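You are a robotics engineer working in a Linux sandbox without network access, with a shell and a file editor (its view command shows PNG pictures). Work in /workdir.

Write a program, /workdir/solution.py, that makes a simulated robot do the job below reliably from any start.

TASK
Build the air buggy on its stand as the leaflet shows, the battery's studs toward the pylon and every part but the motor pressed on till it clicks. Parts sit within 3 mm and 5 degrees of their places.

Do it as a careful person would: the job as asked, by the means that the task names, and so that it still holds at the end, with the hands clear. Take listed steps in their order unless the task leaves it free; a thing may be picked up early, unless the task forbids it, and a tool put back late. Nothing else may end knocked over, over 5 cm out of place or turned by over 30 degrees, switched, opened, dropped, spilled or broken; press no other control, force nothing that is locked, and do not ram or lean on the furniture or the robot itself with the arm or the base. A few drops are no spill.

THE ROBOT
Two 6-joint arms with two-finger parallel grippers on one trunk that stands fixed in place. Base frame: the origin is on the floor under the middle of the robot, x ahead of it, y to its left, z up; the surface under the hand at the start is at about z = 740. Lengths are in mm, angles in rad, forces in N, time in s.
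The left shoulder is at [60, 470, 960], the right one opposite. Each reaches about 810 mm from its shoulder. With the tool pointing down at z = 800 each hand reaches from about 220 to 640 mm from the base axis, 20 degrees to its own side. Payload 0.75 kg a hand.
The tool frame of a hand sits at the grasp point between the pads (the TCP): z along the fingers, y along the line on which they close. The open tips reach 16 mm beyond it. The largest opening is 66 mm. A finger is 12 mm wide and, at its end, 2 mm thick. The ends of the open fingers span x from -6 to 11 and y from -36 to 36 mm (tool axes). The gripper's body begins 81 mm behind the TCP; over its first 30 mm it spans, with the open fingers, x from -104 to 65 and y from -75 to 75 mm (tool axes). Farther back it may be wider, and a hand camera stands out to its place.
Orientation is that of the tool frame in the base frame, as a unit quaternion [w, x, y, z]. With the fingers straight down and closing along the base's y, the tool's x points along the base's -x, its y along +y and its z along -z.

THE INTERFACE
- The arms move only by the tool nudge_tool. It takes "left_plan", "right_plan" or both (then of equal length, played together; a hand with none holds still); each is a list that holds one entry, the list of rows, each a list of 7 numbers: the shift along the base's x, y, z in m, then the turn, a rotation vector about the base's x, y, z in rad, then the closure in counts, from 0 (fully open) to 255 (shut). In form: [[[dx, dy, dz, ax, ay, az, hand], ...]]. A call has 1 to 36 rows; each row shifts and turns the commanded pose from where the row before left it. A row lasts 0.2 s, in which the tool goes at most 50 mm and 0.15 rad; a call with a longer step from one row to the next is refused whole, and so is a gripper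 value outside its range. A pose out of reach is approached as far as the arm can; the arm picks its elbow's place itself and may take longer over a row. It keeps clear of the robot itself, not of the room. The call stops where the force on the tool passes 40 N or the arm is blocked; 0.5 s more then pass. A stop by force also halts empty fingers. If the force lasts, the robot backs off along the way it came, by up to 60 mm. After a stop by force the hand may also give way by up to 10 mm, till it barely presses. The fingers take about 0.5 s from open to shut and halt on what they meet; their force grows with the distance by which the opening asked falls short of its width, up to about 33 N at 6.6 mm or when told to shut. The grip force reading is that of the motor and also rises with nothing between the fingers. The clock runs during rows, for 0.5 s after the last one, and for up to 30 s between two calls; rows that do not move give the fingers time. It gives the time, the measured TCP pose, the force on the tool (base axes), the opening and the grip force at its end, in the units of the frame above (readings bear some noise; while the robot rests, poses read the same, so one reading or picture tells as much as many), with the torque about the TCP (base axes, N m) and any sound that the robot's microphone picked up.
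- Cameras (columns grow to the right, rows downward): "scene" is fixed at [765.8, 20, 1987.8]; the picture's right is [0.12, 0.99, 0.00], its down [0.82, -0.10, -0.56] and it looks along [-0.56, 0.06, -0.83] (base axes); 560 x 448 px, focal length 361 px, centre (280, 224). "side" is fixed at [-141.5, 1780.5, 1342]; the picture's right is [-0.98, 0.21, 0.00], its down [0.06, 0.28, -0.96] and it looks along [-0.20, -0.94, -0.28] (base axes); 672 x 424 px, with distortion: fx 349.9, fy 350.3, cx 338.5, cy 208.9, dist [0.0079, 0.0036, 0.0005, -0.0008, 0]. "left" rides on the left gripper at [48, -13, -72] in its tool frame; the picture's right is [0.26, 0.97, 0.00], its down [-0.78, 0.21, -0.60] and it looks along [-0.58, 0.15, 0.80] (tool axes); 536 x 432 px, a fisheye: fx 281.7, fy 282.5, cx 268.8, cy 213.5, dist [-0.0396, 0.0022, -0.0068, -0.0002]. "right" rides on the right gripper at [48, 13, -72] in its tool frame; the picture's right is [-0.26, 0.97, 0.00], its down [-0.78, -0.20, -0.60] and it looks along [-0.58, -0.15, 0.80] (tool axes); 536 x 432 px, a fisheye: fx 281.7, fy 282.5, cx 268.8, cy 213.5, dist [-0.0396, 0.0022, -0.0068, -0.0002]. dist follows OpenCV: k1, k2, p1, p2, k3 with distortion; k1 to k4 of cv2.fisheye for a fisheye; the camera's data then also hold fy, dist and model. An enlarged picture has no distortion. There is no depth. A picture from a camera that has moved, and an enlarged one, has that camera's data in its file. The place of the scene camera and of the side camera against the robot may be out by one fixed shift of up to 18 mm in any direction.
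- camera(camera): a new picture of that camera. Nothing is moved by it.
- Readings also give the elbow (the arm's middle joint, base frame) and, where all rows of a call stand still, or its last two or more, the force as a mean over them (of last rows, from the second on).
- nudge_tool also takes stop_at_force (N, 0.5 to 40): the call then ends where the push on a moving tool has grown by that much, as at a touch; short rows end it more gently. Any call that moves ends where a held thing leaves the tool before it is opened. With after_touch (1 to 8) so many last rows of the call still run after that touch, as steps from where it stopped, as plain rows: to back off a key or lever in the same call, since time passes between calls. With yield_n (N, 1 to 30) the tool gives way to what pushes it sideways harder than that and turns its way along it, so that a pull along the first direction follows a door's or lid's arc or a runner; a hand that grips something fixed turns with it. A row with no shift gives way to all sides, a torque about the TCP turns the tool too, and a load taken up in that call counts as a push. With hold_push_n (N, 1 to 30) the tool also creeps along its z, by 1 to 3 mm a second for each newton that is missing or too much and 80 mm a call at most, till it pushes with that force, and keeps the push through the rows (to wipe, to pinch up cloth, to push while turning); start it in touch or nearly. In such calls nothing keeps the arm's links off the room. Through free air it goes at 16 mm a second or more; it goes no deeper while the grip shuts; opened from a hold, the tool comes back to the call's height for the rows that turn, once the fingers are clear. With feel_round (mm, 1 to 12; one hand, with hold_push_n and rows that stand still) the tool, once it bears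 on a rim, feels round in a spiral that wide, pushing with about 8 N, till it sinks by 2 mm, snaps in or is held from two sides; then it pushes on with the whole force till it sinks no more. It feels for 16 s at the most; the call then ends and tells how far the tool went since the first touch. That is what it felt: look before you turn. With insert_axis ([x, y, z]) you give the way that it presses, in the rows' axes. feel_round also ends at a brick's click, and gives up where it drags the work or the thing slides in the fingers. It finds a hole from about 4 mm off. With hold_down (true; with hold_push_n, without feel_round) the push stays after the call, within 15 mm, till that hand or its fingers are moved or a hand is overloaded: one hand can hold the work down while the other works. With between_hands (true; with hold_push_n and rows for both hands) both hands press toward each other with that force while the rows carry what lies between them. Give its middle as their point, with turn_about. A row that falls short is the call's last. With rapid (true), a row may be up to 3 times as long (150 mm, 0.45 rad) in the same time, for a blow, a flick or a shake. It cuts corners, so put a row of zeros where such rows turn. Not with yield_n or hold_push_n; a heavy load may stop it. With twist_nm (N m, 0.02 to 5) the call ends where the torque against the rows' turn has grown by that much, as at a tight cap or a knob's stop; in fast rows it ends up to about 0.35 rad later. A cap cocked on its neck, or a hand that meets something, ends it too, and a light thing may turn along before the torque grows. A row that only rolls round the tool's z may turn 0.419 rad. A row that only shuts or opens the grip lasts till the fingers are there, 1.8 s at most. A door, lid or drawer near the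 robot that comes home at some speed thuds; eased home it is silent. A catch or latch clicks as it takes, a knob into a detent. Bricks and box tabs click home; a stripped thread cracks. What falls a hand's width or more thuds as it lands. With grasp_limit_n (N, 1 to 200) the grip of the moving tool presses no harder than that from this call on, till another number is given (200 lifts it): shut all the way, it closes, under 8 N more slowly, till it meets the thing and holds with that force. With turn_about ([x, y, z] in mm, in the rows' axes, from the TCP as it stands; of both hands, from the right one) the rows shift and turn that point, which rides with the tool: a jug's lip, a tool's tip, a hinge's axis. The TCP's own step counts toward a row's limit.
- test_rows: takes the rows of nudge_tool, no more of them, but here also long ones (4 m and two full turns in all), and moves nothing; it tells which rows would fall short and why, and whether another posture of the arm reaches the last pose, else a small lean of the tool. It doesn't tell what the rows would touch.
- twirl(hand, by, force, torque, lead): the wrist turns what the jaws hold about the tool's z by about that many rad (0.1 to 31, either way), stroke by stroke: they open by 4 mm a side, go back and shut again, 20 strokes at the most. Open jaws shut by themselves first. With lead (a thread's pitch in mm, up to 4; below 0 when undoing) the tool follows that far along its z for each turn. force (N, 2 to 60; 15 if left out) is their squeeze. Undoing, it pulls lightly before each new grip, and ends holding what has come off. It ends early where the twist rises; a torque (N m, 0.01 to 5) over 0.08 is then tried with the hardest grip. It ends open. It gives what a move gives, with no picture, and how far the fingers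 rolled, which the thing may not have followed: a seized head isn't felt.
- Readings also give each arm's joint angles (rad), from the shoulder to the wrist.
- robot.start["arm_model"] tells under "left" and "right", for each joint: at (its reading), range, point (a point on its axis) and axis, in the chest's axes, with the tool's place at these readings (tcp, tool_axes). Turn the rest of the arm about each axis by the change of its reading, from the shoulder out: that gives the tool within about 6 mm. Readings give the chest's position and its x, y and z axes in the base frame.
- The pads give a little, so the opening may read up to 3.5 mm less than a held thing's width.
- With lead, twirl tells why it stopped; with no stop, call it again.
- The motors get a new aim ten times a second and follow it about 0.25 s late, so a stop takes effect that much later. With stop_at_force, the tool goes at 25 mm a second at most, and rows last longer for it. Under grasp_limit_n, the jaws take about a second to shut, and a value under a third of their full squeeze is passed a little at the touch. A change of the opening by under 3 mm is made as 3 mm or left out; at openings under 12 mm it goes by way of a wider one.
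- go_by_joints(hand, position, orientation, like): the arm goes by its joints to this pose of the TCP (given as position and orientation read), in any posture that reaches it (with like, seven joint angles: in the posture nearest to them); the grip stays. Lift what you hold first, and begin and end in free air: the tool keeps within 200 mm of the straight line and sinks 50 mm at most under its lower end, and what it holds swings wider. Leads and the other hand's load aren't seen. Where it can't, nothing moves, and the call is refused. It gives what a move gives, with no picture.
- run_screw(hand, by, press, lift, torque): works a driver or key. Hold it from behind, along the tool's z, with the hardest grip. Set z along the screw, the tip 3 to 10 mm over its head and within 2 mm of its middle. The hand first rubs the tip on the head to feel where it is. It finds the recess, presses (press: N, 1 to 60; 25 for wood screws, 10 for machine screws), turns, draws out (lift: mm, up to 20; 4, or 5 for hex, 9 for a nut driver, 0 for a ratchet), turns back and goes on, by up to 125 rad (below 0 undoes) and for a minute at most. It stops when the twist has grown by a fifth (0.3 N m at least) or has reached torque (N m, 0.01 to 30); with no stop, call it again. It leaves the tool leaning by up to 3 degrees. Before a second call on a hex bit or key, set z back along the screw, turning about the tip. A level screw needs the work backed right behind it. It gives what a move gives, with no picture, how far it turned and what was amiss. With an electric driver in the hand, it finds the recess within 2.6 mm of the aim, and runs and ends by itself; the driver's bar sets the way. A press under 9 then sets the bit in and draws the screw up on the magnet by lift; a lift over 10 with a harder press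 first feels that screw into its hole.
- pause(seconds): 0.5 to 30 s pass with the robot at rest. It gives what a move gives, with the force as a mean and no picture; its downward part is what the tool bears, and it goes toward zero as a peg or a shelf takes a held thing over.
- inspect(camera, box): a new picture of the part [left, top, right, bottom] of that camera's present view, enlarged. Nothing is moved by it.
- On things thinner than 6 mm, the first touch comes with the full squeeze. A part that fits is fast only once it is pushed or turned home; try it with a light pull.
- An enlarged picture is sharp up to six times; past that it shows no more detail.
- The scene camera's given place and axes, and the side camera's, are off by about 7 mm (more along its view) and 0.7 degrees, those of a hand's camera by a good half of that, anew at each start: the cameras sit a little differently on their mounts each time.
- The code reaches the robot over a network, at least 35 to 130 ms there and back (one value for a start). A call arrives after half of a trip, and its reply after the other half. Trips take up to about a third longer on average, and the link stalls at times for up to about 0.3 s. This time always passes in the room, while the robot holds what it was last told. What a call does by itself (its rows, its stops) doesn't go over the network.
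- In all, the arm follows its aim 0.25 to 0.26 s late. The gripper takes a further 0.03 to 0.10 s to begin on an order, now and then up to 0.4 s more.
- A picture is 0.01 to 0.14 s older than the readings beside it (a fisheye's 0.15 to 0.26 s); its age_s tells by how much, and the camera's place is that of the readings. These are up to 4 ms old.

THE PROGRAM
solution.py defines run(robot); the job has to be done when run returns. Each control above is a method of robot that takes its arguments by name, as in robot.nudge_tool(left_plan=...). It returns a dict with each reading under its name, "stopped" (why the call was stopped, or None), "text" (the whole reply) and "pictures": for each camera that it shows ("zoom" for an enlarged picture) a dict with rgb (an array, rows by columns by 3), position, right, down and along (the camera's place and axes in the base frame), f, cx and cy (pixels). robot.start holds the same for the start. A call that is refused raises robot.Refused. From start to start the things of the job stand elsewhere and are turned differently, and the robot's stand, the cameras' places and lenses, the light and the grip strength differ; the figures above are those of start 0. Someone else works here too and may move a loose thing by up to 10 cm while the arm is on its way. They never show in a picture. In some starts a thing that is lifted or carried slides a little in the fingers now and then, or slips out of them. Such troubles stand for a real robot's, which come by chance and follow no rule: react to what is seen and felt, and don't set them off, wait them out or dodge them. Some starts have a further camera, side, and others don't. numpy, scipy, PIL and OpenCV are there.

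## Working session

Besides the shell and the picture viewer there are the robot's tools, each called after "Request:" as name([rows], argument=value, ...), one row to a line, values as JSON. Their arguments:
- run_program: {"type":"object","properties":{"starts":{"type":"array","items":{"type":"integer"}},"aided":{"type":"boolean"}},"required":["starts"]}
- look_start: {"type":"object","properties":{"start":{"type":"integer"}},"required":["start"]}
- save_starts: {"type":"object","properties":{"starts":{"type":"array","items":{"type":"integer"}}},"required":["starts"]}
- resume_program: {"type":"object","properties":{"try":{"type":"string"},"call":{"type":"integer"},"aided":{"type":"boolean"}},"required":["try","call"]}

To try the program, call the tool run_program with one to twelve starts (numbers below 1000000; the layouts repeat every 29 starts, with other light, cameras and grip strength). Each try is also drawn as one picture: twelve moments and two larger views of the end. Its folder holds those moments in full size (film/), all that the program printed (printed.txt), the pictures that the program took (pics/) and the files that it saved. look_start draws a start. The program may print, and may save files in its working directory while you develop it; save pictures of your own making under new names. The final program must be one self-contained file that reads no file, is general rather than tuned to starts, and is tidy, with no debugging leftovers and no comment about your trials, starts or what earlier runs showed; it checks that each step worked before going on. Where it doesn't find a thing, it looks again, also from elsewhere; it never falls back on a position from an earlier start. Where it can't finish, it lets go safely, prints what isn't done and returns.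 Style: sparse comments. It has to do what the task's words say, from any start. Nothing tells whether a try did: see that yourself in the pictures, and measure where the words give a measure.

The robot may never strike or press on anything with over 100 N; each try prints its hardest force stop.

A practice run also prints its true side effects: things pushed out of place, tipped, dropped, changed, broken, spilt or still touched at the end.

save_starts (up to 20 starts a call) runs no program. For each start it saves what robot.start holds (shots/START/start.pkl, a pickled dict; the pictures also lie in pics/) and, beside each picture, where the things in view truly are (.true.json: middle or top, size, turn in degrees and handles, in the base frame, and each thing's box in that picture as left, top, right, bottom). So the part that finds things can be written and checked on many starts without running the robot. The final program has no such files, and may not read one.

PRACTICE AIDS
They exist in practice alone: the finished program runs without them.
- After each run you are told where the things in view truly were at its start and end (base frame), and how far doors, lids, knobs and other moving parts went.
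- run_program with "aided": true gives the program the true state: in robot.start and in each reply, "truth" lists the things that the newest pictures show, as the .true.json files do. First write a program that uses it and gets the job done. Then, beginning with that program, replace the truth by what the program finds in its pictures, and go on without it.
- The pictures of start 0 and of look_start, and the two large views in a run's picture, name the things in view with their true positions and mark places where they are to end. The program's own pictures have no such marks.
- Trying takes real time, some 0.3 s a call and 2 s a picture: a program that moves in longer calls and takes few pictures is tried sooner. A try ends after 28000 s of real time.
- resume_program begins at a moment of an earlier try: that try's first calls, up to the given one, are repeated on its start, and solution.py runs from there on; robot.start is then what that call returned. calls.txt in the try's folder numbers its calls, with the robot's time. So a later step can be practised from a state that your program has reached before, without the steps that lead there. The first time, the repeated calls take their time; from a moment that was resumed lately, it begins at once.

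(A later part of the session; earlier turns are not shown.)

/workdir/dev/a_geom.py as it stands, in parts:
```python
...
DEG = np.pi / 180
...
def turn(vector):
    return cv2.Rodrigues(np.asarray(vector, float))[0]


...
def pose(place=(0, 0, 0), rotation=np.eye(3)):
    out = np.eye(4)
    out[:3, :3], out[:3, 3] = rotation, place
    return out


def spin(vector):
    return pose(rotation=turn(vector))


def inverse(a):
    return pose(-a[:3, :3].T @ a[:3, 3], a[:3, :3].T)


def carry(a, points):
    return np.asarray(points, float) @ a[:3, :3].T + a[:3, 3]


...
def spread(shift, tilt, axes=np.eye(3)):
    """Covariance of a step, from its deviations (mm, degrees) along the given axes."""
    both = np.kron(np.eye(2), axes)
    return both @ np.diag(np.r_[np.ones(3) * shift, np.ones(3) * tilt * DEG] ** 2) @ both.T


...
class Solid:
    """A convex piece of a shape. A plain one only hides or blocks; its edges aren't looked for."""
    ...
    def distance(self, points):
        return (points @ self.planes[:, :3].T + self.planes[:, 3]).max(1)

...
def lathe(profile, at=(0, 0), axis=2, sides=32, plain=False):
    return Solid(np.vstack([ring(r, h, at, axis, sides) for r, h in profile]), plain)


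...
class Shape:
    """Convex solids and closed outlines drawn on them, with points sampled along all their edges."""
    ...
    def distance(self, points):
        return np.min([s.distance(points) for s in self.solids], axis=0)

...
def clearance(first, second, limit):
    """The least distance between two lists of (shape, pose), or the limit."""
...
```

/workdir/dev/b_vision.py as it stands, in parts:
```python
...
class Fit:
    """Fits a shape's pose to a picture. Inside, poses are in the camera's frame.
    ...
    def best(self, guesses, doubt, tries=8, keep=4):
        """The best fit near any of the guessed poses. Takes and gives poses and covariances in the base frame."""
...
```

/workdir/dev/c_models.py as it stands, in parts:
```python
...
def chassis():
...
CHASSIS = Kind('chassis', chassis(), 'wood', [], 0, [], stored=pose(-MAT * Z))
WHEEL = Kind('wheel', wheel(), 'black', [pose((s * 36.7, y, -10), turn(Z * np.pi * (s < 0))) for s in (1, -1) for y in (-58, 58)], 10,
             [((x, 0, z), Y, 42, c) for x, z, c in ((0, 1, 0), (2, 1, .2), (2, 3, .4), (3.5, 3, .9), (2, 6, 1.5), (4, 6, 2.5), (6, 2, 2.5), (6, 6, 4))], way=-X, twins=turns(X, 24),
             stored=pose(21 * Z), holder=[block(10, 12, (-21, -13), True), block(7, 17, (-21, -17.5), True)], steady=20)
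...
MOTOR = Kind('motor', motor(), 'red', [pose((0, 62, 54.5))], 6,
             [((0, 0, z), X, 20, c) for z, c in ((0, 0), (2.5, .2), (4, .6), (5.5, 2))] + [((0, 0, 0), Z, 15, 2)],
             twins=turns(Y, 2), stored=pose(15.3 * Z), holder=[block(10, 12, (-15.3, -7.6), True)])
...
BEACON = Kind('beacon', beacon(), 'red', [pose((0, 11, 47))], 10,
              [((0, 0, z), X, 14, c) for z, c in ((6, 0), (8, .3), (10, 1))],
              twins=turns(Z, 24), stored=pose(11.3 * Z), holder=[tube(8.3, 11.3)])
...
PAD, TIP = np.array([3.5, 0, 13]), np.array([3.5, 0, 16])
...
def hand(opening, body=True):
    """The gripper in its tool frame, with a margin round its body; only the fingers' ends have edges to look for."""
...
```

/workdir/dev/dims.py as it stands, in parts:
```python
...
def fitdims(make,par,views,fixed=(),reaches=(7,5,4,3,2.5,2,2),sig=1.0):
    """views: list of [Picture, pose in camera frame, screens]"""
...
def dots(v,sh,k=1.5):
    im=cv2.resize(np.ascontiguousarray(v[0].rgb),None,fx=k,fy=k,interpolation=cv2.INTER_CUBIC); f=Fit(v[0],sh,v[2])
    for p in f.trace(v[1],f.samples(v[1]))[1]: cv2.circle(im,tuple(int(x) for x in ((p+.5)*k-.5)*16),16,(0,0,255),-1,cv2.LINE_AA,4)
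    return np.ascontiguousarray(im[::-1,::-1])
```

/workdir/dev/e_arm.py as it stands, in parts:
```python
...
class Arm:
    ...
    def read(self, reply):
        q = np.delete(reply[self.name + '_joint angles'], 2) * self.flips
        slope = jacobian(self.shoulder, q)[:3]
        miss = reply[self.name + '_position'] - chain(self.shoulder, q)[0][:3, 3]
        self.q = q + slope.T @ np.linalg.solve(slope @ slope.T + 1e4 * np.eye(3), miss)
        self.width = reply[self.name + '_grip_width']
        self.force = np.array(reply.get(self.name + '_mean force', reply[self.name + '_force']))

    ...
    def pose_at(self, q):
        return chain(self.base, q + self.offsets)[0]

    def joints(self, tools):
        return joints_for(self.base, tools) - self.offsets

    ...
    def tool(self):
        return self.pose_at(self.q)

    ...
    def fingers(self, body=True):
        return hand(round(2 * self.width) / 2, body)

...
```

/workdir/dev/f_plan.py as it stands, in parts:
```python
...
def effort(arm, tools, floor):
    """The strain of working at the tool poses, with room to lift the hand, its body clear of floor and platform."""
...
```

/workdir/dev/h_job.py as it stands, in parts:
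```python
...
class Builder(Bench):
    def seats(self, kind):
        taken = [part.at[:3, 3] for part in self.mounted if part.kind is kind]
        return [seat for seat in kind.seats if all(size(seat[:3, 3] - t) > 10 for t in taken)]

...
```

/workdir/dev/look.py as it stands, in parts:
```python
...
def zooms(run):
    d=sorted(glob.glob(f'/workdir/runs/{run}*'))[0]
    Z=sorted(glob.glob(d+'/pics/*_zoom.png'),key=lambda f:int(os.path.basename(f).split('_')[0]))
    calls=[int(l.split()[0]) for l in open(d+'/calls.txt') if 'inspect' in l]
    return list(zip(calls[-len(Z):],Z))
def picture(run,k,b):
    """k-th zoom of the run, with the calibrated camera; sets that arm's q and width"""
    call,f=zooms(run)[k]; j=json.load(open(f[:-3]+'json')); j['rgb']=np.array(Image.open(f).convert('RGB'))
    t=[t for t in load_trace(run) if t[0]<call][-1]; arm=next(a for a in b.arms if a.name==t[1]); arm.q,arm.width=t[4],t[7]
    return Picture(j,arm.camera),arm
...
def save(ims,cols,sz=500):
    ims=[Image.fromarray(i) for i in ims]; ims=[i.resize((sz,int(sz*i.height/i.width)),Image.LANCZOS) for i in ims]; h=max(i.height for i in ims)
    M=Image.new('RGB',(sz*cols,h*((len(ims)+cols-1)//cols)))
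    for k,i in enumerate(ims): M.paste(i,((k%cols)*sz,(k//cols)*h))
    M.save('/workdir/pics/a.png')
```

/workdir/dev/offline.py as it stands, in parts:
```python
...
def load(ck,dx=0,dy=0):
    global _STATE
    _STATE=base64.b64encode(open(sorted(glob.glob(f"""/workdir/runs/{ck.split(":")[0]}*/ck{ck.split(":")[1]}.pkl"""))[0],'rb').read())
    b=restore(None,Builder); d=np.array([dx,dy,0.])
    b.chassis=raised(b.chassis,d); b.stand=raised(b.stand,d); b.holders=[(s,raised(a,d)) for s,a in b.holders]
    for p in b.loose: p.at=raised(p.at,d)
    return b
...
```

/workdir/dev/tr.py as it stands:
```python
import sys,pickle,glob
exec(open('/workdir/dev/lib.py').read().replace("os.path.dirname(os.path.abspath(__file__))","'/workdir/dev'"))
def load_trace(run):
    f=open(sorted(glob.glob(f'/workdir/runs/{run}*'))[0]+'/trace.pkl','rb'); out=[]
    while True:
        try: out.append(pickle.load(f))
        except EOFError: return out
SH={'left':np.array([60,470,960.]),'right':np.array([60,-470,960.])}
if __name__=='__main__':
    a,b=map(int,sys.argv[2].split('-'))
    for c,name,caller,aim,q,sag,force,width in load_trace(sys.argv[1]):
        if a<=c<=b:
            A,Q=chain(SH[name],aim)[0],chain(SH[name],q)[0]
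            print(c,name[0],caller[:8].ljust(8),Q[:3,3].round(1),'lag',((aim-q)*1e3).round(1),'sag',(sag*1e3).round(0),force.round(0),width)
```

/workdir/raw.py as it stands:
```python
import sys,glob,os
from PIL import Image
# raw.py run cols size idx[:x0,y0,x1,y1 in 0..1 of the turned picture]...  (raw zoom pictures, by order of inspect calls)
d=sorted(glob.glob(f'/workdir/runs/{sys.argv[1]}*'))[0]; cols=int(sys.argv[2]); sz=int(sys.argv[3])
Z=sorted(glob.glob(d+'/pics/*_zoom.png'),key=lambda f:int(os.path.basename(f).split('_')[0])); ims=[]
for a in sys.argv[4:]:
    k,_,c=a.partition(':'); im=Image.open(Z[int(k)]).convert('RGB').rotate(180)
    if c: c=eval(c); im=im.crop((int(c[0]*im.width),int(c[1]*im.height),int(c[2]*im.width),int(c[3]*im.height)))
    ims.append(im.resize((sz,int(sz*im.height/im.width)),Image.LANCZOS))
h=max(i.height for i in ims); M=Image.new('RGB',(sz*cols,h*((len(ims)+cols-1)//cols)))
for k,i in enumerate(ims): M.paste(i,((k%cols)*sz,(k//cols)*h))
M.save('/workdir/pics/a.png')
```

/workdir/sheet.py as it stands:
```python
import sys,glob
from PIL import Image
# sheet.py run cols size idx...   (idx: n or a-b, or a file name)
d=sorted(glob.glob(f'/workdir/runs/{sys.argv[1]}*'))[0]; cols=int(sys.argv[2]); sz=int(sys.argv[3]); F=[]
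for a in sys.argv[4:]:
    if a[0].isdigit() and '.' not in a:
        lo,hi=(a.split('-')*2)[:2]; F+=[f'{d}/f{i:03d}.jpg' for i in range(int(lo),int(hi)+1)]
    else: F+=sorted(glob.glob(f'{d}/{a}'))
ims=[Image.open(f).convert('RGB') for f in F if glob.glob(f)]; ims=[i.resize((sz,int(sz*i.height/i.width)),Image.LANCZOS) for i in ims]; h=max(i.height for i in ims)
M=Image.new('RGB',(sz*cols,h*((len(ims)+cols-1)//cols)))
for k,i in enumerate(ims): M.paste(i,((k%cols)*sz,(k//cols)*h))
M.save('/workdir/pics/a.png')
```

```bash
cd /workdir/dev; cat > /tmp/t1.py <<'E'
exec(open('/workdir/dev/look.py').read())
b=load('030_start8:367'); kind=WHEEL
seat=b.chassis@b.seats(kind)[0]; arm=b.arms[1]
way=seat[:3,:3]@kind.way
sol=CHASSIS.shape.solids
res=[]
for x,z in ((2,1),(3.5,1),(5,1),(6,1),(5,3),(6,3),(7,3)):
  for lx in range(0,45,4):
    for ly in range(-6,36,3):
      for s in (1,-1):
        zz=turn(-Y*lx*DEG)@-Z; g=pose((x,0,z),np.c_[np.cross(s*Y,zz),s*Y,zz])@pose(-PAD)
        T=seat@spin(X*ly*DEG)@g
        e=effort(arm,T[None],b.floor)[0]
        if e<6:
            r=[clearance([(hand(45.5),T)],[(Shape([q]),b.chassis)],8) if 0 else 0 for q in sol[:0]]
            c=clearance([(hand(45.5),T)],[(CHASSIS.shape,b.chassis)],8)
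            res.append((c,e,x,z,lx,ly,s,T))
for key in sorted({r[2:4] for r in res}):
  for r in sorted([r for r in res if r[2:4]==key],key=lambda r:-r[0]+0.3*r[1])[:4]:
    T=r[-1]; A=inverse(b.chassis)@T; P=carry(A,hand(45.5).skin); d=np.array([q.distance(P) for q in sol]); k,i=np.unravel_index(d.argmin(),d.shape)
    print(np.round(r[:-1],2),k,P[i].round(1),d.min().round(1), arm.joints(T).round(2))
E
python /tmp/t1.py | head -70
```

```text
[-2.16  0.44  2.    1.   40.   -6.    1.  ] 0 [25.8 27.8 -2.5] -2.1 [ 0.83  1.    0.96 -0.73  0.88  1.18]
[-2.19  0.73  2.    1.   36.   -6.    1.  ] 0 [26.1 34.7 -2.3] -1.9 [ 0.82  1.03  0.88 -0.62  0.94  1.08]
[-2.22  1.12  2.    1.   32.   -6.   -1.  ] 0 [24.7 34.7 -2.5] -2.1 [ 0.81  1.04  0.83 -0.53  1.   -2.14]
[-1.95  2.05  2.    1.   24.    0.    1.  ] 9 [30.5 29.6 -6.8] -1.4 [ 0.75  1.07  0.72 -0.29  1.05  0.85]
[-1.74  1.04  3.5   1.   28.    0.    1.  ] 9 [31.9 29.6 -7.4] -1.4 [ 0.76  1.03  0.82 -0.38  0.96  0.92]
[-2.07  0.47  3.5   1.   40.   -6.    1.  ] 0 [25.1 34.5 -1.4] -1.4 [ 0.83  1.01  0.95 -0.72  0.88  1.18]
[-1.86  1.52  3.5   1.   32.   -6.    1.  ] 0 [24.  83.4 -2.4] -1.6 [ 0.8   1.07  0.77 -0.51  1.02  0.97]
[-2.1   0.78  3.5   1.   36.   -6.    1.  ] 0 [21.3 83.8 -1.7] -1.2 [ 0.82  1.03  0.87 -0.61  0.94  1.07]
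[-1.5   1.14  5.    1.   28.    0.    1.  ] 9 [33.4 29.6 -7.4] -1.4 [ 0.76  1.03  0.81 -0.38  0.96  0.92]
[-1.69  0.52  5.    1.   32.    0.    1.  ] 9 [33.3 29.6 -8. ] -1.4 [ 0.78  1.    0.91 -0.47  0.88  1.01]
[-1.73  0.85  5.    1.   36.   -6.    1.  ] 0 [22.8 83.8 -1.7] -1.2 [ 0.81  1.04  0.86 -0.61  0.95  1.06]
[-1.97  0.5   5.    1.   40.   -6.    1.  ] 0 [26.6 34.5 -1.4] -1.4 [ 0.83  1.01  0.94 -0.72  0.88  1.17]
[-0.82  1.15  5.    3.   28.    0.    1.  ] 9 [33.4 29.6 -5.4] -0.8 [ 0.76  1.03  0.81 -0.37  0.97  0.92]
[-0.72  1.84  5.    3.   24.    0.   -1.  ] 9 [32.4 29.6 -5.3] -0.7 [ 0.75  1.05  0.75 -0.3   1.04 -2.28]
[-1.4   0.28  5.    3.   36.    0.    1.  ] 9 [33.2 29.6 -6.6] -1.4 [ 0.79  0.97  0.99 -0.59  0.81  1.12]
[-1.4   0.53  5.    3.   32.    0.    1.  ] 9 [33.3 29.6 -6. ] -1.4 [ 0.78  1.    0.91 -0.47  0.88  1.01]
[-1.75  0.56  6.    1.   32.    0.    1.  ] 9 [34.3 29.6 -8. ] -1.4 [ 0.77  1.    0.9  -0.47  0.88  1.01]
[-1.68  0.89  6.    1.   36.   -6.    1.  ] 0 [23.8 83.8 -1.7] -1.2 [ 0.81  1.04  0.85 -0.61  0.95  1.06]
[-1.69  1.2   6.    1.   28.    0.    1.  ] 9 [34.4 29.6 -7.4] -1.4 [ 0.76  1.04  0.8  -0.37  0.96  0.92]
[-1.91  0.52  6.    1.   40.   -6.    1.  ] 0 [23.1 83.7 -3. ] -1.3 [ 0.83  1.02  0.93 -0.72  0.89  1.17]
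[-0.56  1.03  6.    3.   32.   -3.    1.  ] 9 [36.2 31.  -6.6] -0.0 [ 0.79  1.03  0.83 -0.49  0.96  0.99]
[-0.98  1.22  6.    3.   28.    0.    1.  ] 9 [34.4 29.6 -5.4] -0.8 [ 0.76  1.03  0.8  -0.37  0.97  0.91]
[-0.88  1.93  6.    3.   24.    0.   -1.  ] 9 [33.4 29.6 -5.3] -0.7 [ 0.75  1.06  0.74 -0.3   1.04 -2.29]
[-1.4  0.3  6.   3.  36.   0.   1. ] 9 [34.2 29.6 -6.6] -1.4 [ 0.79  0.97  0.98 -0.58  0.81  1.11]
[-0.57  1.09  7.    3.   32.   -3.    1.  ] 9 [37.2 31.  -6.6] -0.0 [ 0.78  1.04  0.82 -0.49  0.96  0.98]
[-1.02  0.55  7.    3.   36.   -3.    1.  ] 9 [35.2 29.8 -5.1] -0.5 [ 0.8   1.01  0.91 -0.59  0.88  1.08]
[-1.4   0.31  7.    3.   36.    0.    1.  ] 9 [35.2 29.6 -6.6] -1.4 [ 0.79  0.98  0.97 -0.58  0.81  1.11]
[-1.22  0.96  7.    3.   36.   -6.    1.  ] 0 [26.9 83.5 -1.6] -1.1 [ 0.81  1.04  0.84 -0.61  0.96  1.05]
```

```bash
cd /workdir; ./lg 030_start8 ' in |chain|bear|hub|found|height|shut|seated|TEXT|steady|down' | sed -n '4,60p'
```

```text
[166 p40 119s] missing []
[166 p40 119s] CHECKPOINT 166 wheel
[166 p40 124s] plan wheel 4.56
[169 p41 127s] part wheel 0.74 [0.48 -0.66 -0.37 0. 0.02 0.06]
[179 p42 132s] part wheel 0.65 [0.21 -0.08 0.5 0.09 -0.05 -0.03]
[179 p42 132s] plan wheel 3.54
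[183 p43 138s] buggy 0.84 [0.26 0.04 -0.02 -0.07 -0.14 0.03]
[185 p44 139s] part wheel 0.71 [0.05 -0.04 0.07 0.02 -0.02 0.01]
[202 p45 153s] buggy 0.80 [0.43 -0.23 -0.32 -0.07 -0.16 0.11]
[204 p46 154s] part wheel 0.71 [-0. 0. 0.01 -0.02 0.02 -0.02]
[221 p47 170s] buggy 0.79 [0.79 0.01 1.18 -1.07 0.2 1.08]
[223 p48 172s] part wheel 0.63 [-0.11 0. -0.04 -0.05 0.97 0.35]
[223 p48 172s] home [-0.56 -0.69 0.65 1.19 0.76 -0.29]
[229 p48 179s] CHECKPOINT 229 wheel
[229 p48 185s] plan wheel 7.43
[236 p49 193s] part wheel 0.74 [0.66 -1.02 -0.11 0.2 -0.05 0.09]
[247 p50 199s] part wheel 0.71 [0.45 0.96 0.18 0.8 -0.12 0.12]
[247 p50 199s] plan wheel 5.50
[250 p51 202s] buggy 0.76 [0.16 -0.45 0.41 0. 0.55 0.8]
[252 p52 203s] part wheel 0.68 [0.01 0. 0.01 -0.02 0.03 -0.]
[265 p53 215s] buggy 0.76 [0.23 -0.64 0.12 0.17 0.51 0.85]
[267 p54 216s] part wheel 0.66 [0.01 0.02 0.02 0. -0.02 0.04]
[285 p55 231s] buggy 0.79 [0.41 -0.35 0.28 0.02 0.45 -1.19]
[287 p56 233s] part wheel 0.68 [0.14 -0.01 -0.07 -0.06 -0.21 0.08]
[287 p56 233s] home [0.03 0.06 0.59 0.37 -0.4 1.64]
[293 p56 240s] CHECKPOINT 293 wheel
[293 p56 244s] plan wheel 8.25
[299 p57 250s] part wheel 0.63 [0.2 -0.69 -0.42 0.06 -0.04 0.05]
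[319 p58 258s] part wheel 0.65 [0.29 -1.95 1.24 -0.78 0.12 0.39]
[319 p58 258s] plan wheel 8.13
[322 p59 262s] buggy 0.87 [-0.28 -0.37 0.07 0.04 -0.06 -0.83]
[324 p60 263s] part wheel 0.64 [-0.09 0.05 0.08 0.05 -0.01 0.01]
[336 p61 274s] buggy 0.83 [-0.04 -0.35 -0.15 -0.02 -0.2 -0.84]
[338 p62 275s] part wheel 0.61 [0.06 -0.04 -0.02 0.08 -0.16 0.02]
[359 p63 295s] buggy 0.85 [0.15 -0.76 1.21 1.21 0.5 -1.2]
[361 p64 297s] part wheel 0.61 [-0.1 0. -0.02 0.01 0.54 -0.59]
[361 p64 297s] home [-0.09 -0.01 0.52 -0.98 0.04 -0.05]
[367 p64 302s] CHECKPOINT 367 wheel
[367 p64 305s] TROUBLE no grip takes the wheel to its place
[369 p64 309s] TROUBLE no grip takes the wheel to its place
[371 p64 313s] TROUBLE no grip takes the wheel to its place
[373 p64 314s] GAVE UP no grip takes the wheel to its place
```

```bash
cd /workdir; python sheet.py 030_start8 3 520 42 46 50 54 58 62
```

```text
(no output)
```

View /workdir/pics/a.png

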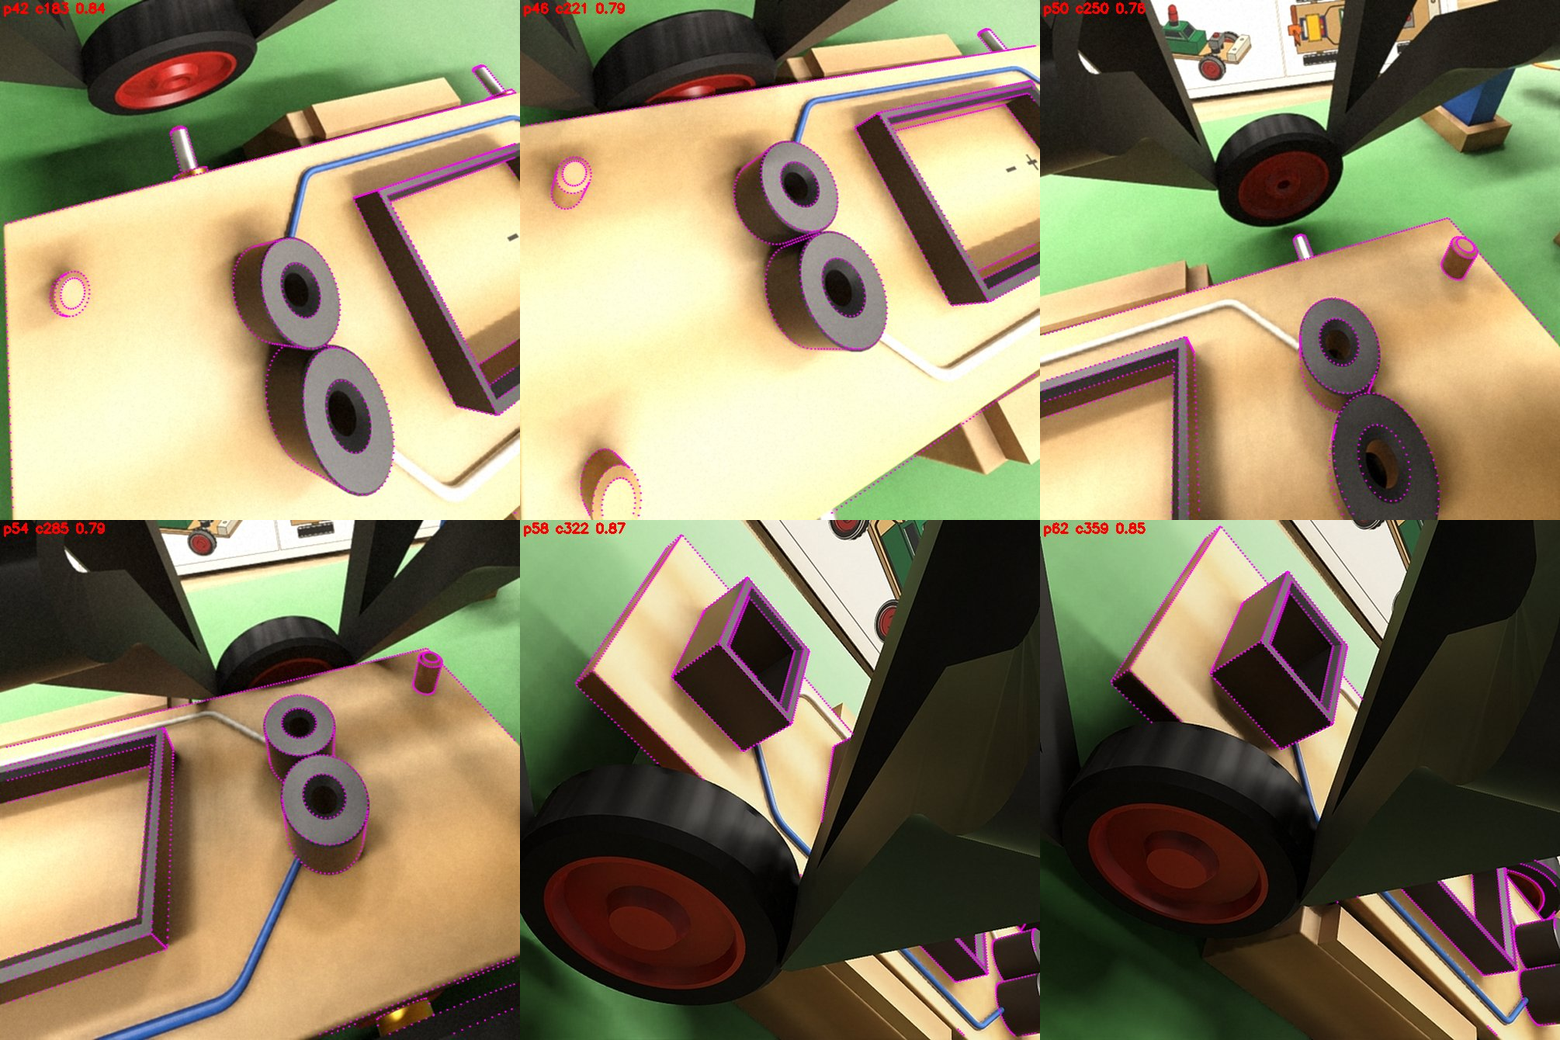

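```bash
cd /workdir; python dev/tr.py 030_start8 299-318; cat > /tmp/t2.py <<'E'
exec(open('/workdir/dev/tr.py').read().split("if __name__")[0])
import itertools
for run in ('030_start0','030_start4','030_start8'):
    T=load_trace(run); out=[]
    for k,g in itertools.groupby(T,key=lambda t:t[2]):
        g=list(g)
        if k=='correct': out.append((g[0][0],len(g)))
    print(run,out)
E
python /tmp/t2.py
```

```text
300 l grip     [492.9 130.1 842.4] lag [  1.6 -14.1   4.4   4.5  -5.9  -1. ] sag [  1. -31.   6.  -1. -14.   2.] [-0.  0.  1.] 49.8
301 l follow   [496.2 126.8 818.4] lag [  2.3 -10.6  -0.3  10.6  -8.  -10.1] sag [  1. -31.   6.  -1. -14.   2.] [-2.  1.  1.] 49.8
302 l correct  [497.  128.7 816. ] lag [  1.7 -11.4  -1.2   8.4  -3.4  -1.7] sag [  1. -28.   4.   3. -10.  -2.] [-2.  2.  1.] 49.8
303 l follow   [497.5 128.  804.8] lag [  3.  -12.5  -0.7   6.6 -11.5  -5.1] sag [  1. -28.   4.   3. -10.  -2.] [-4.  5.  1.] 49.8
304 l correct  [497.8 128.5 802.7] lag [ 3.  -9.2  0.4  4.7 -1.1 -3.9] sag [  1. -28.   4.   3. -10.  -4.] [-0.  0.  2.] 49.8
305 l correct  [497.1 129.  801.4] lag [ 2.8 -9.2 -2.9  2.3  2.3 -0.2] sag [  1. -28.   4.   3. -10.  -4.] [-2.  2.  1.] 49.8
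306 l correct  [496.  129.9 799.8] lag [  2.2 -11.4  -6.5   4.4   1.7  -1. ] sag [  1. -28.   4.   3. -10.  -4.] [-4.  4.  1.] 49.8
307 l correct  [496.1 130.2 800.6] lag [ -0.7 -11.9  -9.8   4.4  -0.6  -0.8] sag [  1. -28.   4.   3. -10.  -4.] [-6.  5.  1.] 49.8
308 l correct  [497.5 129.  803.3] lag [ -0.8 -14.6   0.6   4.4 -13.9  -0.7] sag [  1. -28.   4.   3. -10.  -4.] [-6.  5.  1.] 49.8
309 l correct  [498.7 127.9 803.2] lag [ -1.1 -14.7   9.9   4.  -10.4   1.9] sag [  1. -28.   4.   3. -10.  -4.] [ 2. -2.  2.] 49.8
310 l correct  [497.1 128.6 801.3] lag [ -1.1 -14.4   5.2   5.1  -2.4  -0.8] sag [  1. -28.   4.   3. -10.  -4.] [ 2. -1.  1.] 49.8
311 l correct  [497.  128.6 801.1] lag [ -1.1 -14.7  -1.9   6.1   1.8  -4.8] sag [  1. -28.   4.   3. -10.  -4.] [-0.  1. -0.] 49.8
312 l correct  [496.1 130.3 800.9] lag [ -1.  -15.3  -4.7   4.1  -3.4  -6.4] sag [  1. -28.   4.   3. -10.  -4.] [-2.  3.  0.] 49.8
313 l correct  [496.5 128.9 801.1] lag [  0.2 -14.9  -9.    0.7  -7.3   3.5] sag [  1. -28.   4.   3. -10.  -4.] [-4.  3.  1.] 49.8
314 l correct  [498.1 127.6 802.7] lag [  3.  -15.4  -6.   -0.2  -5.2   4.4] sag [  1. -28.   4.   3. -10.  -4.] [-5.  4. -0.] 49.8
315 l grip     [497.9 126.8 802.5] lag [  2.7 -16.   -5.5   4.7  -3.4   0.4] sag [  1. -28.   4.   3. -10.  -4.] [-3.  2.  0.] 40.5
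316 l follow   [497.2 128.5 813. ] lag [  1.1 -46.2  -3.9   1.6  -6.4  -1.7] sag [  1. -28.   4.   3. -10.  -4.] [ 0.  0. -3.] 40.5
317 l follow   [497.7 128.1 827.3] lag [ -1.3 -46.4  -0.    2.1 -12.1  -1.1] sag [  0. -29.   3.   4. -10.  -4.] [ 0.  1. -4.] 40.5
318 l photogra [497.9 128.  827.7] lag [ -1.3 -46.    0.6   2.1 -12.6  -1.1] sag [ -1. -31.   4.   4. -12.  -4.] [ 0.  0. -3.] 40.5
030_start0 [(186, 2), (194, 10), (229, 10), (254, 5), (265, 8), (298, 1), (300, 5), (321, 4), (331, 15), (371, 1), (373, 11), (393, 5), (426, 6), (438, 11), (475, 3), (493, 10), (524, 5), (544, 6), (572, 2), (575, 5), (596, 7), (622, 1), (624, 1), (636, 5), (652, 5)]
030_start4 [(177, 1), (193, 5), (204, 11), (241, 6), (262, 5), (273, 8), (312, 2), (331, 5), (342, 9), (376, 1), (378, 1), (393, 5), (404, 7), (435, 2), (438, 6), (459, 15), (492, 1), (494, 4), (513, 6), (541, 3), (545, 2), (568, 7), (596, 3), (614, 4), (624, 13), (660, 4), (665, 2), (682, 9), (710, 2), (713, 2), (730, 8), (754, 4), (759, 8), (783, 10), (813, 1), (823, 2), (838, 8), (862, 3), (871, 11), (903, 3), (922, 9)]
030_start8 [(172, 1), (174, 1), (191, 8), (205, 8), (239, 1), (241, 2), (257, 5), (268, 9), (302, 1), (304, 11), (330, 3), (339, 11)]
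```

```bash
cd /workdir; cat > stats.py <<'E'
import sys,glob,re,collections,numpy as np
S=collections.defaultdict(list)
for r in sys.argv[1:]:
  for f in sorted(glob.glob(f'/workdir/runs/{r}*/log.txt')):
    for l in open(f):
        m=re.match(r'\[.*?\] (found|part|held|loose) (\w+) ([\d.]+)',l)
        if m: S[m[2],m[1]].append(float(m[3]))
        m=re.match(r'\[.*?\] (buggy) ([\d.]+)',l)
        if m: S['buggy',''].append(float(m[2]))
for k in sorted(S): v=np.sort(S[k]); print(k,len(v),'low',v[:4],'med %.2f max %.2f'%(np.median(v),v.max()))
E
python stats.py 030; ./lg 030_start4 ' in |chain|bear|hub|found|height|shut|seated|TEXT|steady|down|buggy' | grep -A12 -E 'CHECKPOINT.*(motor|beacon)'
```

```text
('battery', 'found') 3 low [0.8  0.83 0.84] med 0.83 max 0.84
('battery', 'part') 10 low [0.64 0.67 0.67 0.68] med 0.76 max 0.90
('beacon', 'found') 3 low [0.63 0.64 0.67] med 0.64 max 0.67
('beacon', 'part') 5 low [0.5  0.5  0.52 0.52] med 0.52 max 0.55
('buggy', '') 70 low [0.59 0.59 0.6  0.6 ] med 0.77 max 0.87
('bumper', 'found') 3 low [0.5  0.51 0.89] med 0.51 max 0.89
('bumper', 'part') 8 low [0.44 0.47 0.48 0.73] med 0.73 max 0.91
('cab', 'found') 3 low [0.88 0.89 0.89] med 0.89 max 0.89
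('cab', 'part') 10 low [0.73 0.75 0.75 0.79] med 0.81 max 0.86
('clamp', 'found') 3 low [0.78 0.81 0.82] med 0.81 max 0.82
('clamp', 'part') 5 low [0.83 0.84 0.85 0.87] med 0.85 max 0.89
('motor', 'found') 3 low [0.56 0.56 0.58] med 0.56 max 0.58
('motor', 'part') 5 low [0.54 0.56 0.57 0.58] med 0.57 max 0.59
('propeller', 'found') 3 low [0.84 0.86 0.87] med 0.86 max 0.87
('propeller', 'part') 8 low [0.73 0.74 0.77 0.77] med 0.78 max 0.89
('pylon', 'found') 3 low [0.69 0.74 0.75] med 0.74 max 0.75
('pylon', 'part') 5 low [0.6  0.61 0.62 0.63] med 0.62 max 0.81
('switch', 'found') 3 low [0.83 0.85 0.91] med 0.85 max 0.91
('switch', 'part') 11 low [0.79 0.8  0.84 0.85] med 0.88 max 0.90
('wheel', 'found') 12 low [0.66 0.69 0.69 0.7 ] med 0.73 max 0.77
('wheel', 'part') 59 low [0.49 0.53 0.54 0.55] med 0.65 max 0.78
[703 p116 588s] CHECKPOINT 703 motor
[703 p116 588s] plan motor 6.81
[707 p117 591s] part motor 0.54 [0.01 -0.07 0.82 0.5 -0.08 0.3]
[719 p118 596s] part motor 0.57 [0.46 0.06 0.51 0.03 -2.78 0.61]
[719 p118 596s] plan motor 5.36
[724 p120 601s] part motor 0.56 [0.2 0.12 -0.11 -0.05 -0.36 -1.07]
[729 p122 605s] part motor 0.59 [0.02 -0.04 0.03 0.01 -0.08 -0.25]
[744 p124 613s] part motor 0.58 [-0.05 -0.8 0.85 -0.05 -4.13 -0.32]
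[744 p124 613s] home [-0.72 -0.61 0.58 0.25 -3.93 -0.09]
[747 p124 618s] CHECKPOINT 747 clamp
[747 p124 618s] plan clamp 2.76
[751 p125 621s] part clamp 0.84 [0.84 0.17 -0.25 -0. 0.63 0.13]
[771 p126 629s] part clamp 0.83 [-0.13 -0.16 -0.36 0.19 0.09 0.03]
--
[894 p143 727s] CHECKPOINT 894 beacon
[894 p143 727s] plan beacon 1.72
[899 p144 732s] part beacon 0.52 [1.02 0.29 -0.16 -0.22 0.33 -1.33]
[910 p145 737s] part beacon 0.55 [0.28 -0.42 -0.19 -0.16 -0.07 -0.26]
[910 p145 737s] plan beacon 0.70
[916 p147 745s] part beacon 0.50 [0.05 -0.06 -0.05 -0.16 -0.01 -0.11]
[921 p149 748s] part beacon 0.50 [0.01 0.01 -0.09 0.02 -0.08 -0.14]
[939 p151 761s] part beacon 0.52 [-0.07 0.04 0.05 -0.01 0.05 -0.03]
[939 p151 761s] home [-0.02 0.11 0.17 0.12 -0.24 -0.33]
[942 p151 765s] DONE
```

```bash
cd /workdir; python sheet.py 030_start4 4 390 116 117 119 123 143 144 146 150; cp pics/a.png pics/b.png; python raw.py 030_start4 4 390 $(python - <<'E'
exec(open('/workdir/dev/look.py').read())
Z=[c for c,_ in zooms('030_start4')]
print(*[Z.index(c) for c in (707,719,724,744,899,910,916,939)])
E
)
```

```text
(no output)
```

View /workdir/pics/b.png

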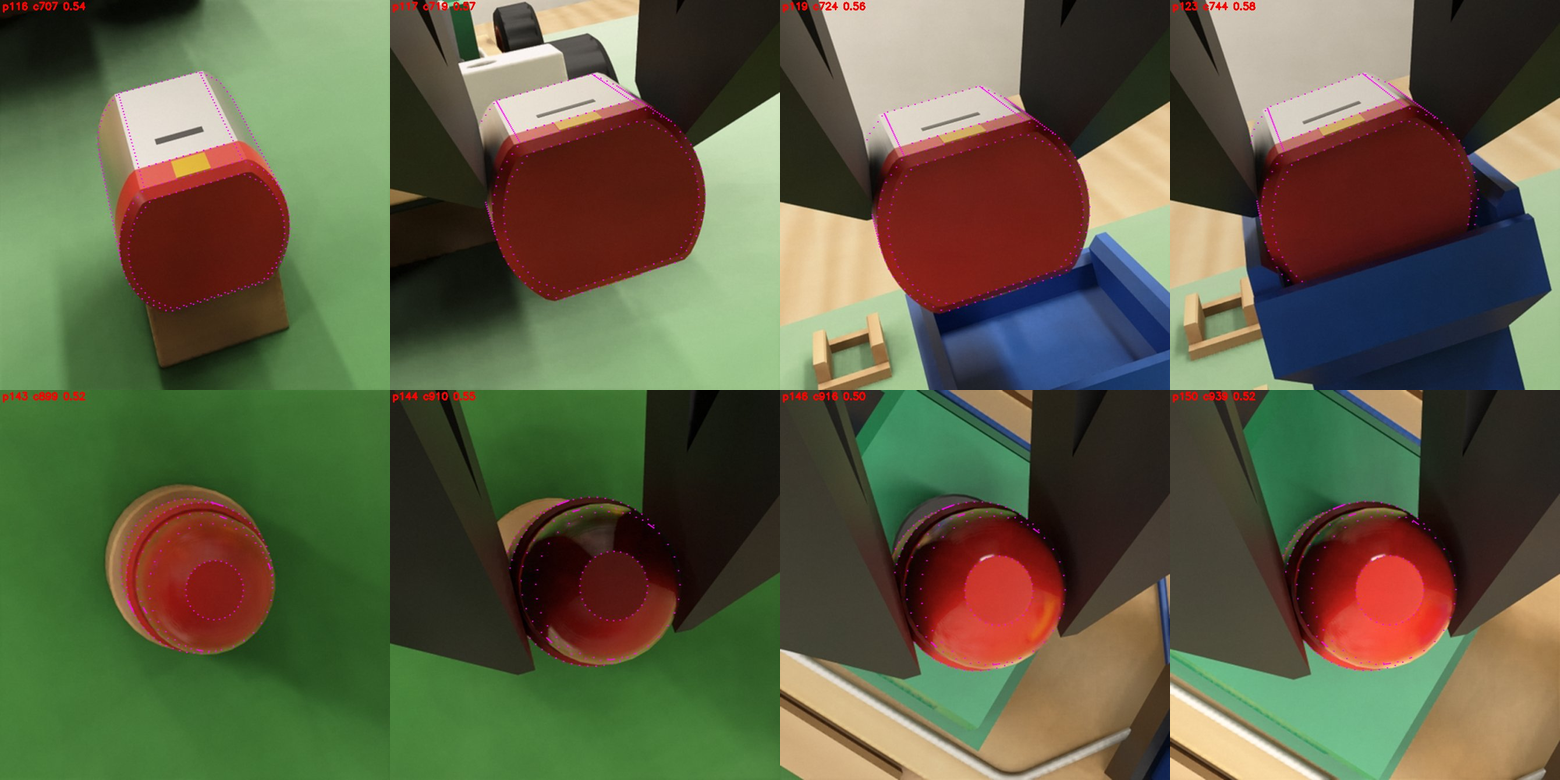

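View /workdir/pics/a.png

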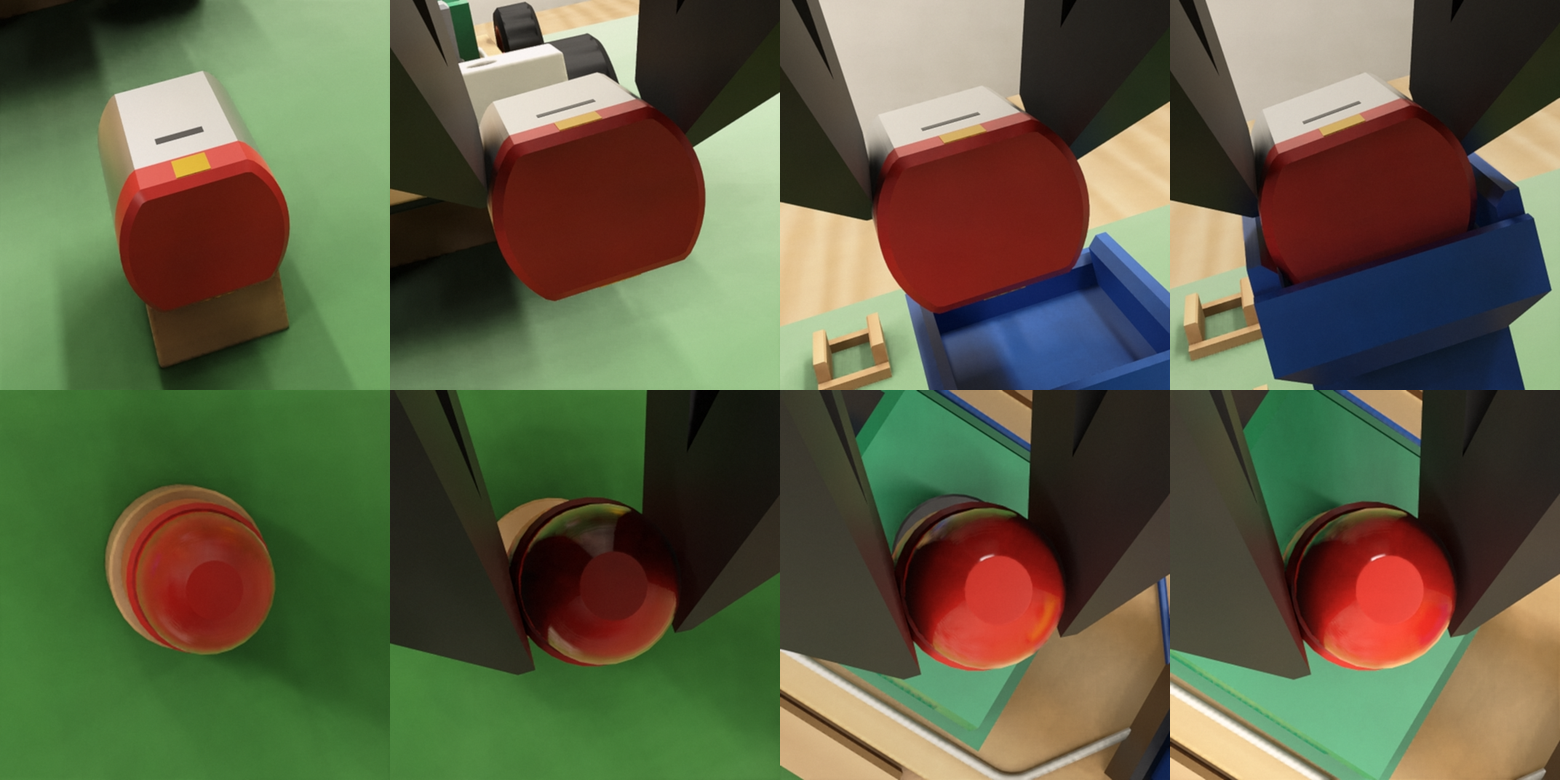

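```bash
cd /workdir/dev; cat > /tmp/t3.py <<'E'
exec(open('/workdir/dev/dims.py').read())
def collect(kind,items):
    V=[]
    for run,ck,calls in items:
        b=load(f'{run}:{ck}'); Z=[c for c,_ in zooms(run)]
        part=[p for p in b.loose if p.kind is kind][0]; at=part.at; held=None
        for i,(c,mode) in enumerate(calls):
            p,arm=picture(run,Z.index(c),b); scr=[(arm.fingers(False),arm.tool)]
            if mode=='h':
                if held is None:
                    t=[t for t in load_trace(run) if t[0]<c and t[2]=='grip'][-1]; held=inverse(arm.pose_at(t[4]))@at
                g=arm.tool@held
            else: g=at
            s,a,_=Fit(p,kind.shape,scr).best(g,spread(2,2),24,7)
            if mode=='h': held=inverse(arm.tool)@a
            else: at=a
            V.append([p,inverse(p.camera)@a,scr]); print(run,c,round(s,2))
    return V
import sys
VM=collect(MOTOR,[('030_start4',703,[(157 and 161,'l'),(707,'l'),(719,'h'),(724,'h')]),('030_start0',163,[(157,'l')])])
VB=collect(BEACON,[('030_start4',894,[(157,'l'),(899,'l'),(910,'h'),(916,'h')]),('030_start0',163,[(153,'l')])])
def motor2(r=10,f=7.5,l=12.5,b=.9,cap=-7.5,br=3,bl=14,sl=22):
    def sec(r,f,y):
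        a=np.linspace(-1,1,9)*np.arcsin(f/r); return np.array([(i*r*np.cos(t),y,r*np.sin(t)) for t in a for i in (-1,1)])
    can=Solid(np.vstack([sec(r-k*b,f-k*b,y) for y,k in ((-l,1),(-l+b,0),(l-b,0),(l,1))]))
    return Shape([can, lathe([(br, l), (br, bl)], axis=1, sides=16), lathe([(1, bl), (1, sl)], axis=1, sides=12)],
                 [([(-6, cap, s * f), (6, cap, s * f)], s * Z) for s in (-1, 1)])
M=fitdims(motor2,dict(r=10,f=7.5,l=12.5,b=.9,cap=-7.5,br=3,bl=14,sl=22),VM,fixed=('l',))
def beacon2(r=7,h=10.7,d=6,h1=17,top=2.5,H=23,b=0.5):
    a=np.linspace(0,np.arccos(top/d),6)
    return Shape([lathe([(r,0),(r,h)]), lathe([(d,h)]+[(d*np.cos(t),h1+(H-h1)*np.sin(t)/np.sin(a[-1])) for t in a]), lathe([(1.4, -10), (2, -9.4), (2, 0)], sides=16)])
B=fitdims(beacon2,dict(r=7,h=10.7,d=6,h1=17,top=2.5,H=23),VB,fixed=('r',))
save([dots(v,M) for v in VM]+[dots(v,B) for v in VB],5,320)
E
python /tmp/t3.py
```

```text
030_start4 161 0.56
030_start4 707 0.54
030_start4 719 0.58
030_start4 724 0.57
030_start0 157 0.58
030_start4 157 0.63
030_start4 899 0.5
030_start4 910 0.52
030_start4 916 0.49
030_start0 153 0.64
[0.73 0.72 0.83 0.81 0.75]
r=9.84(0.05), f=7.37(0.04), b=0.90(0.01), cap=-7.50(0.04), br=3.00(1.00), bl=14.00(1.00), sl=21.50(0.29)
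[0.8  0.77 0.73 0.67 0.79]
h=10.84(0.36), d=6.19(0.02), h1=16.70(0.41), top=2.50(0.01), H=23.19(0.57)
```

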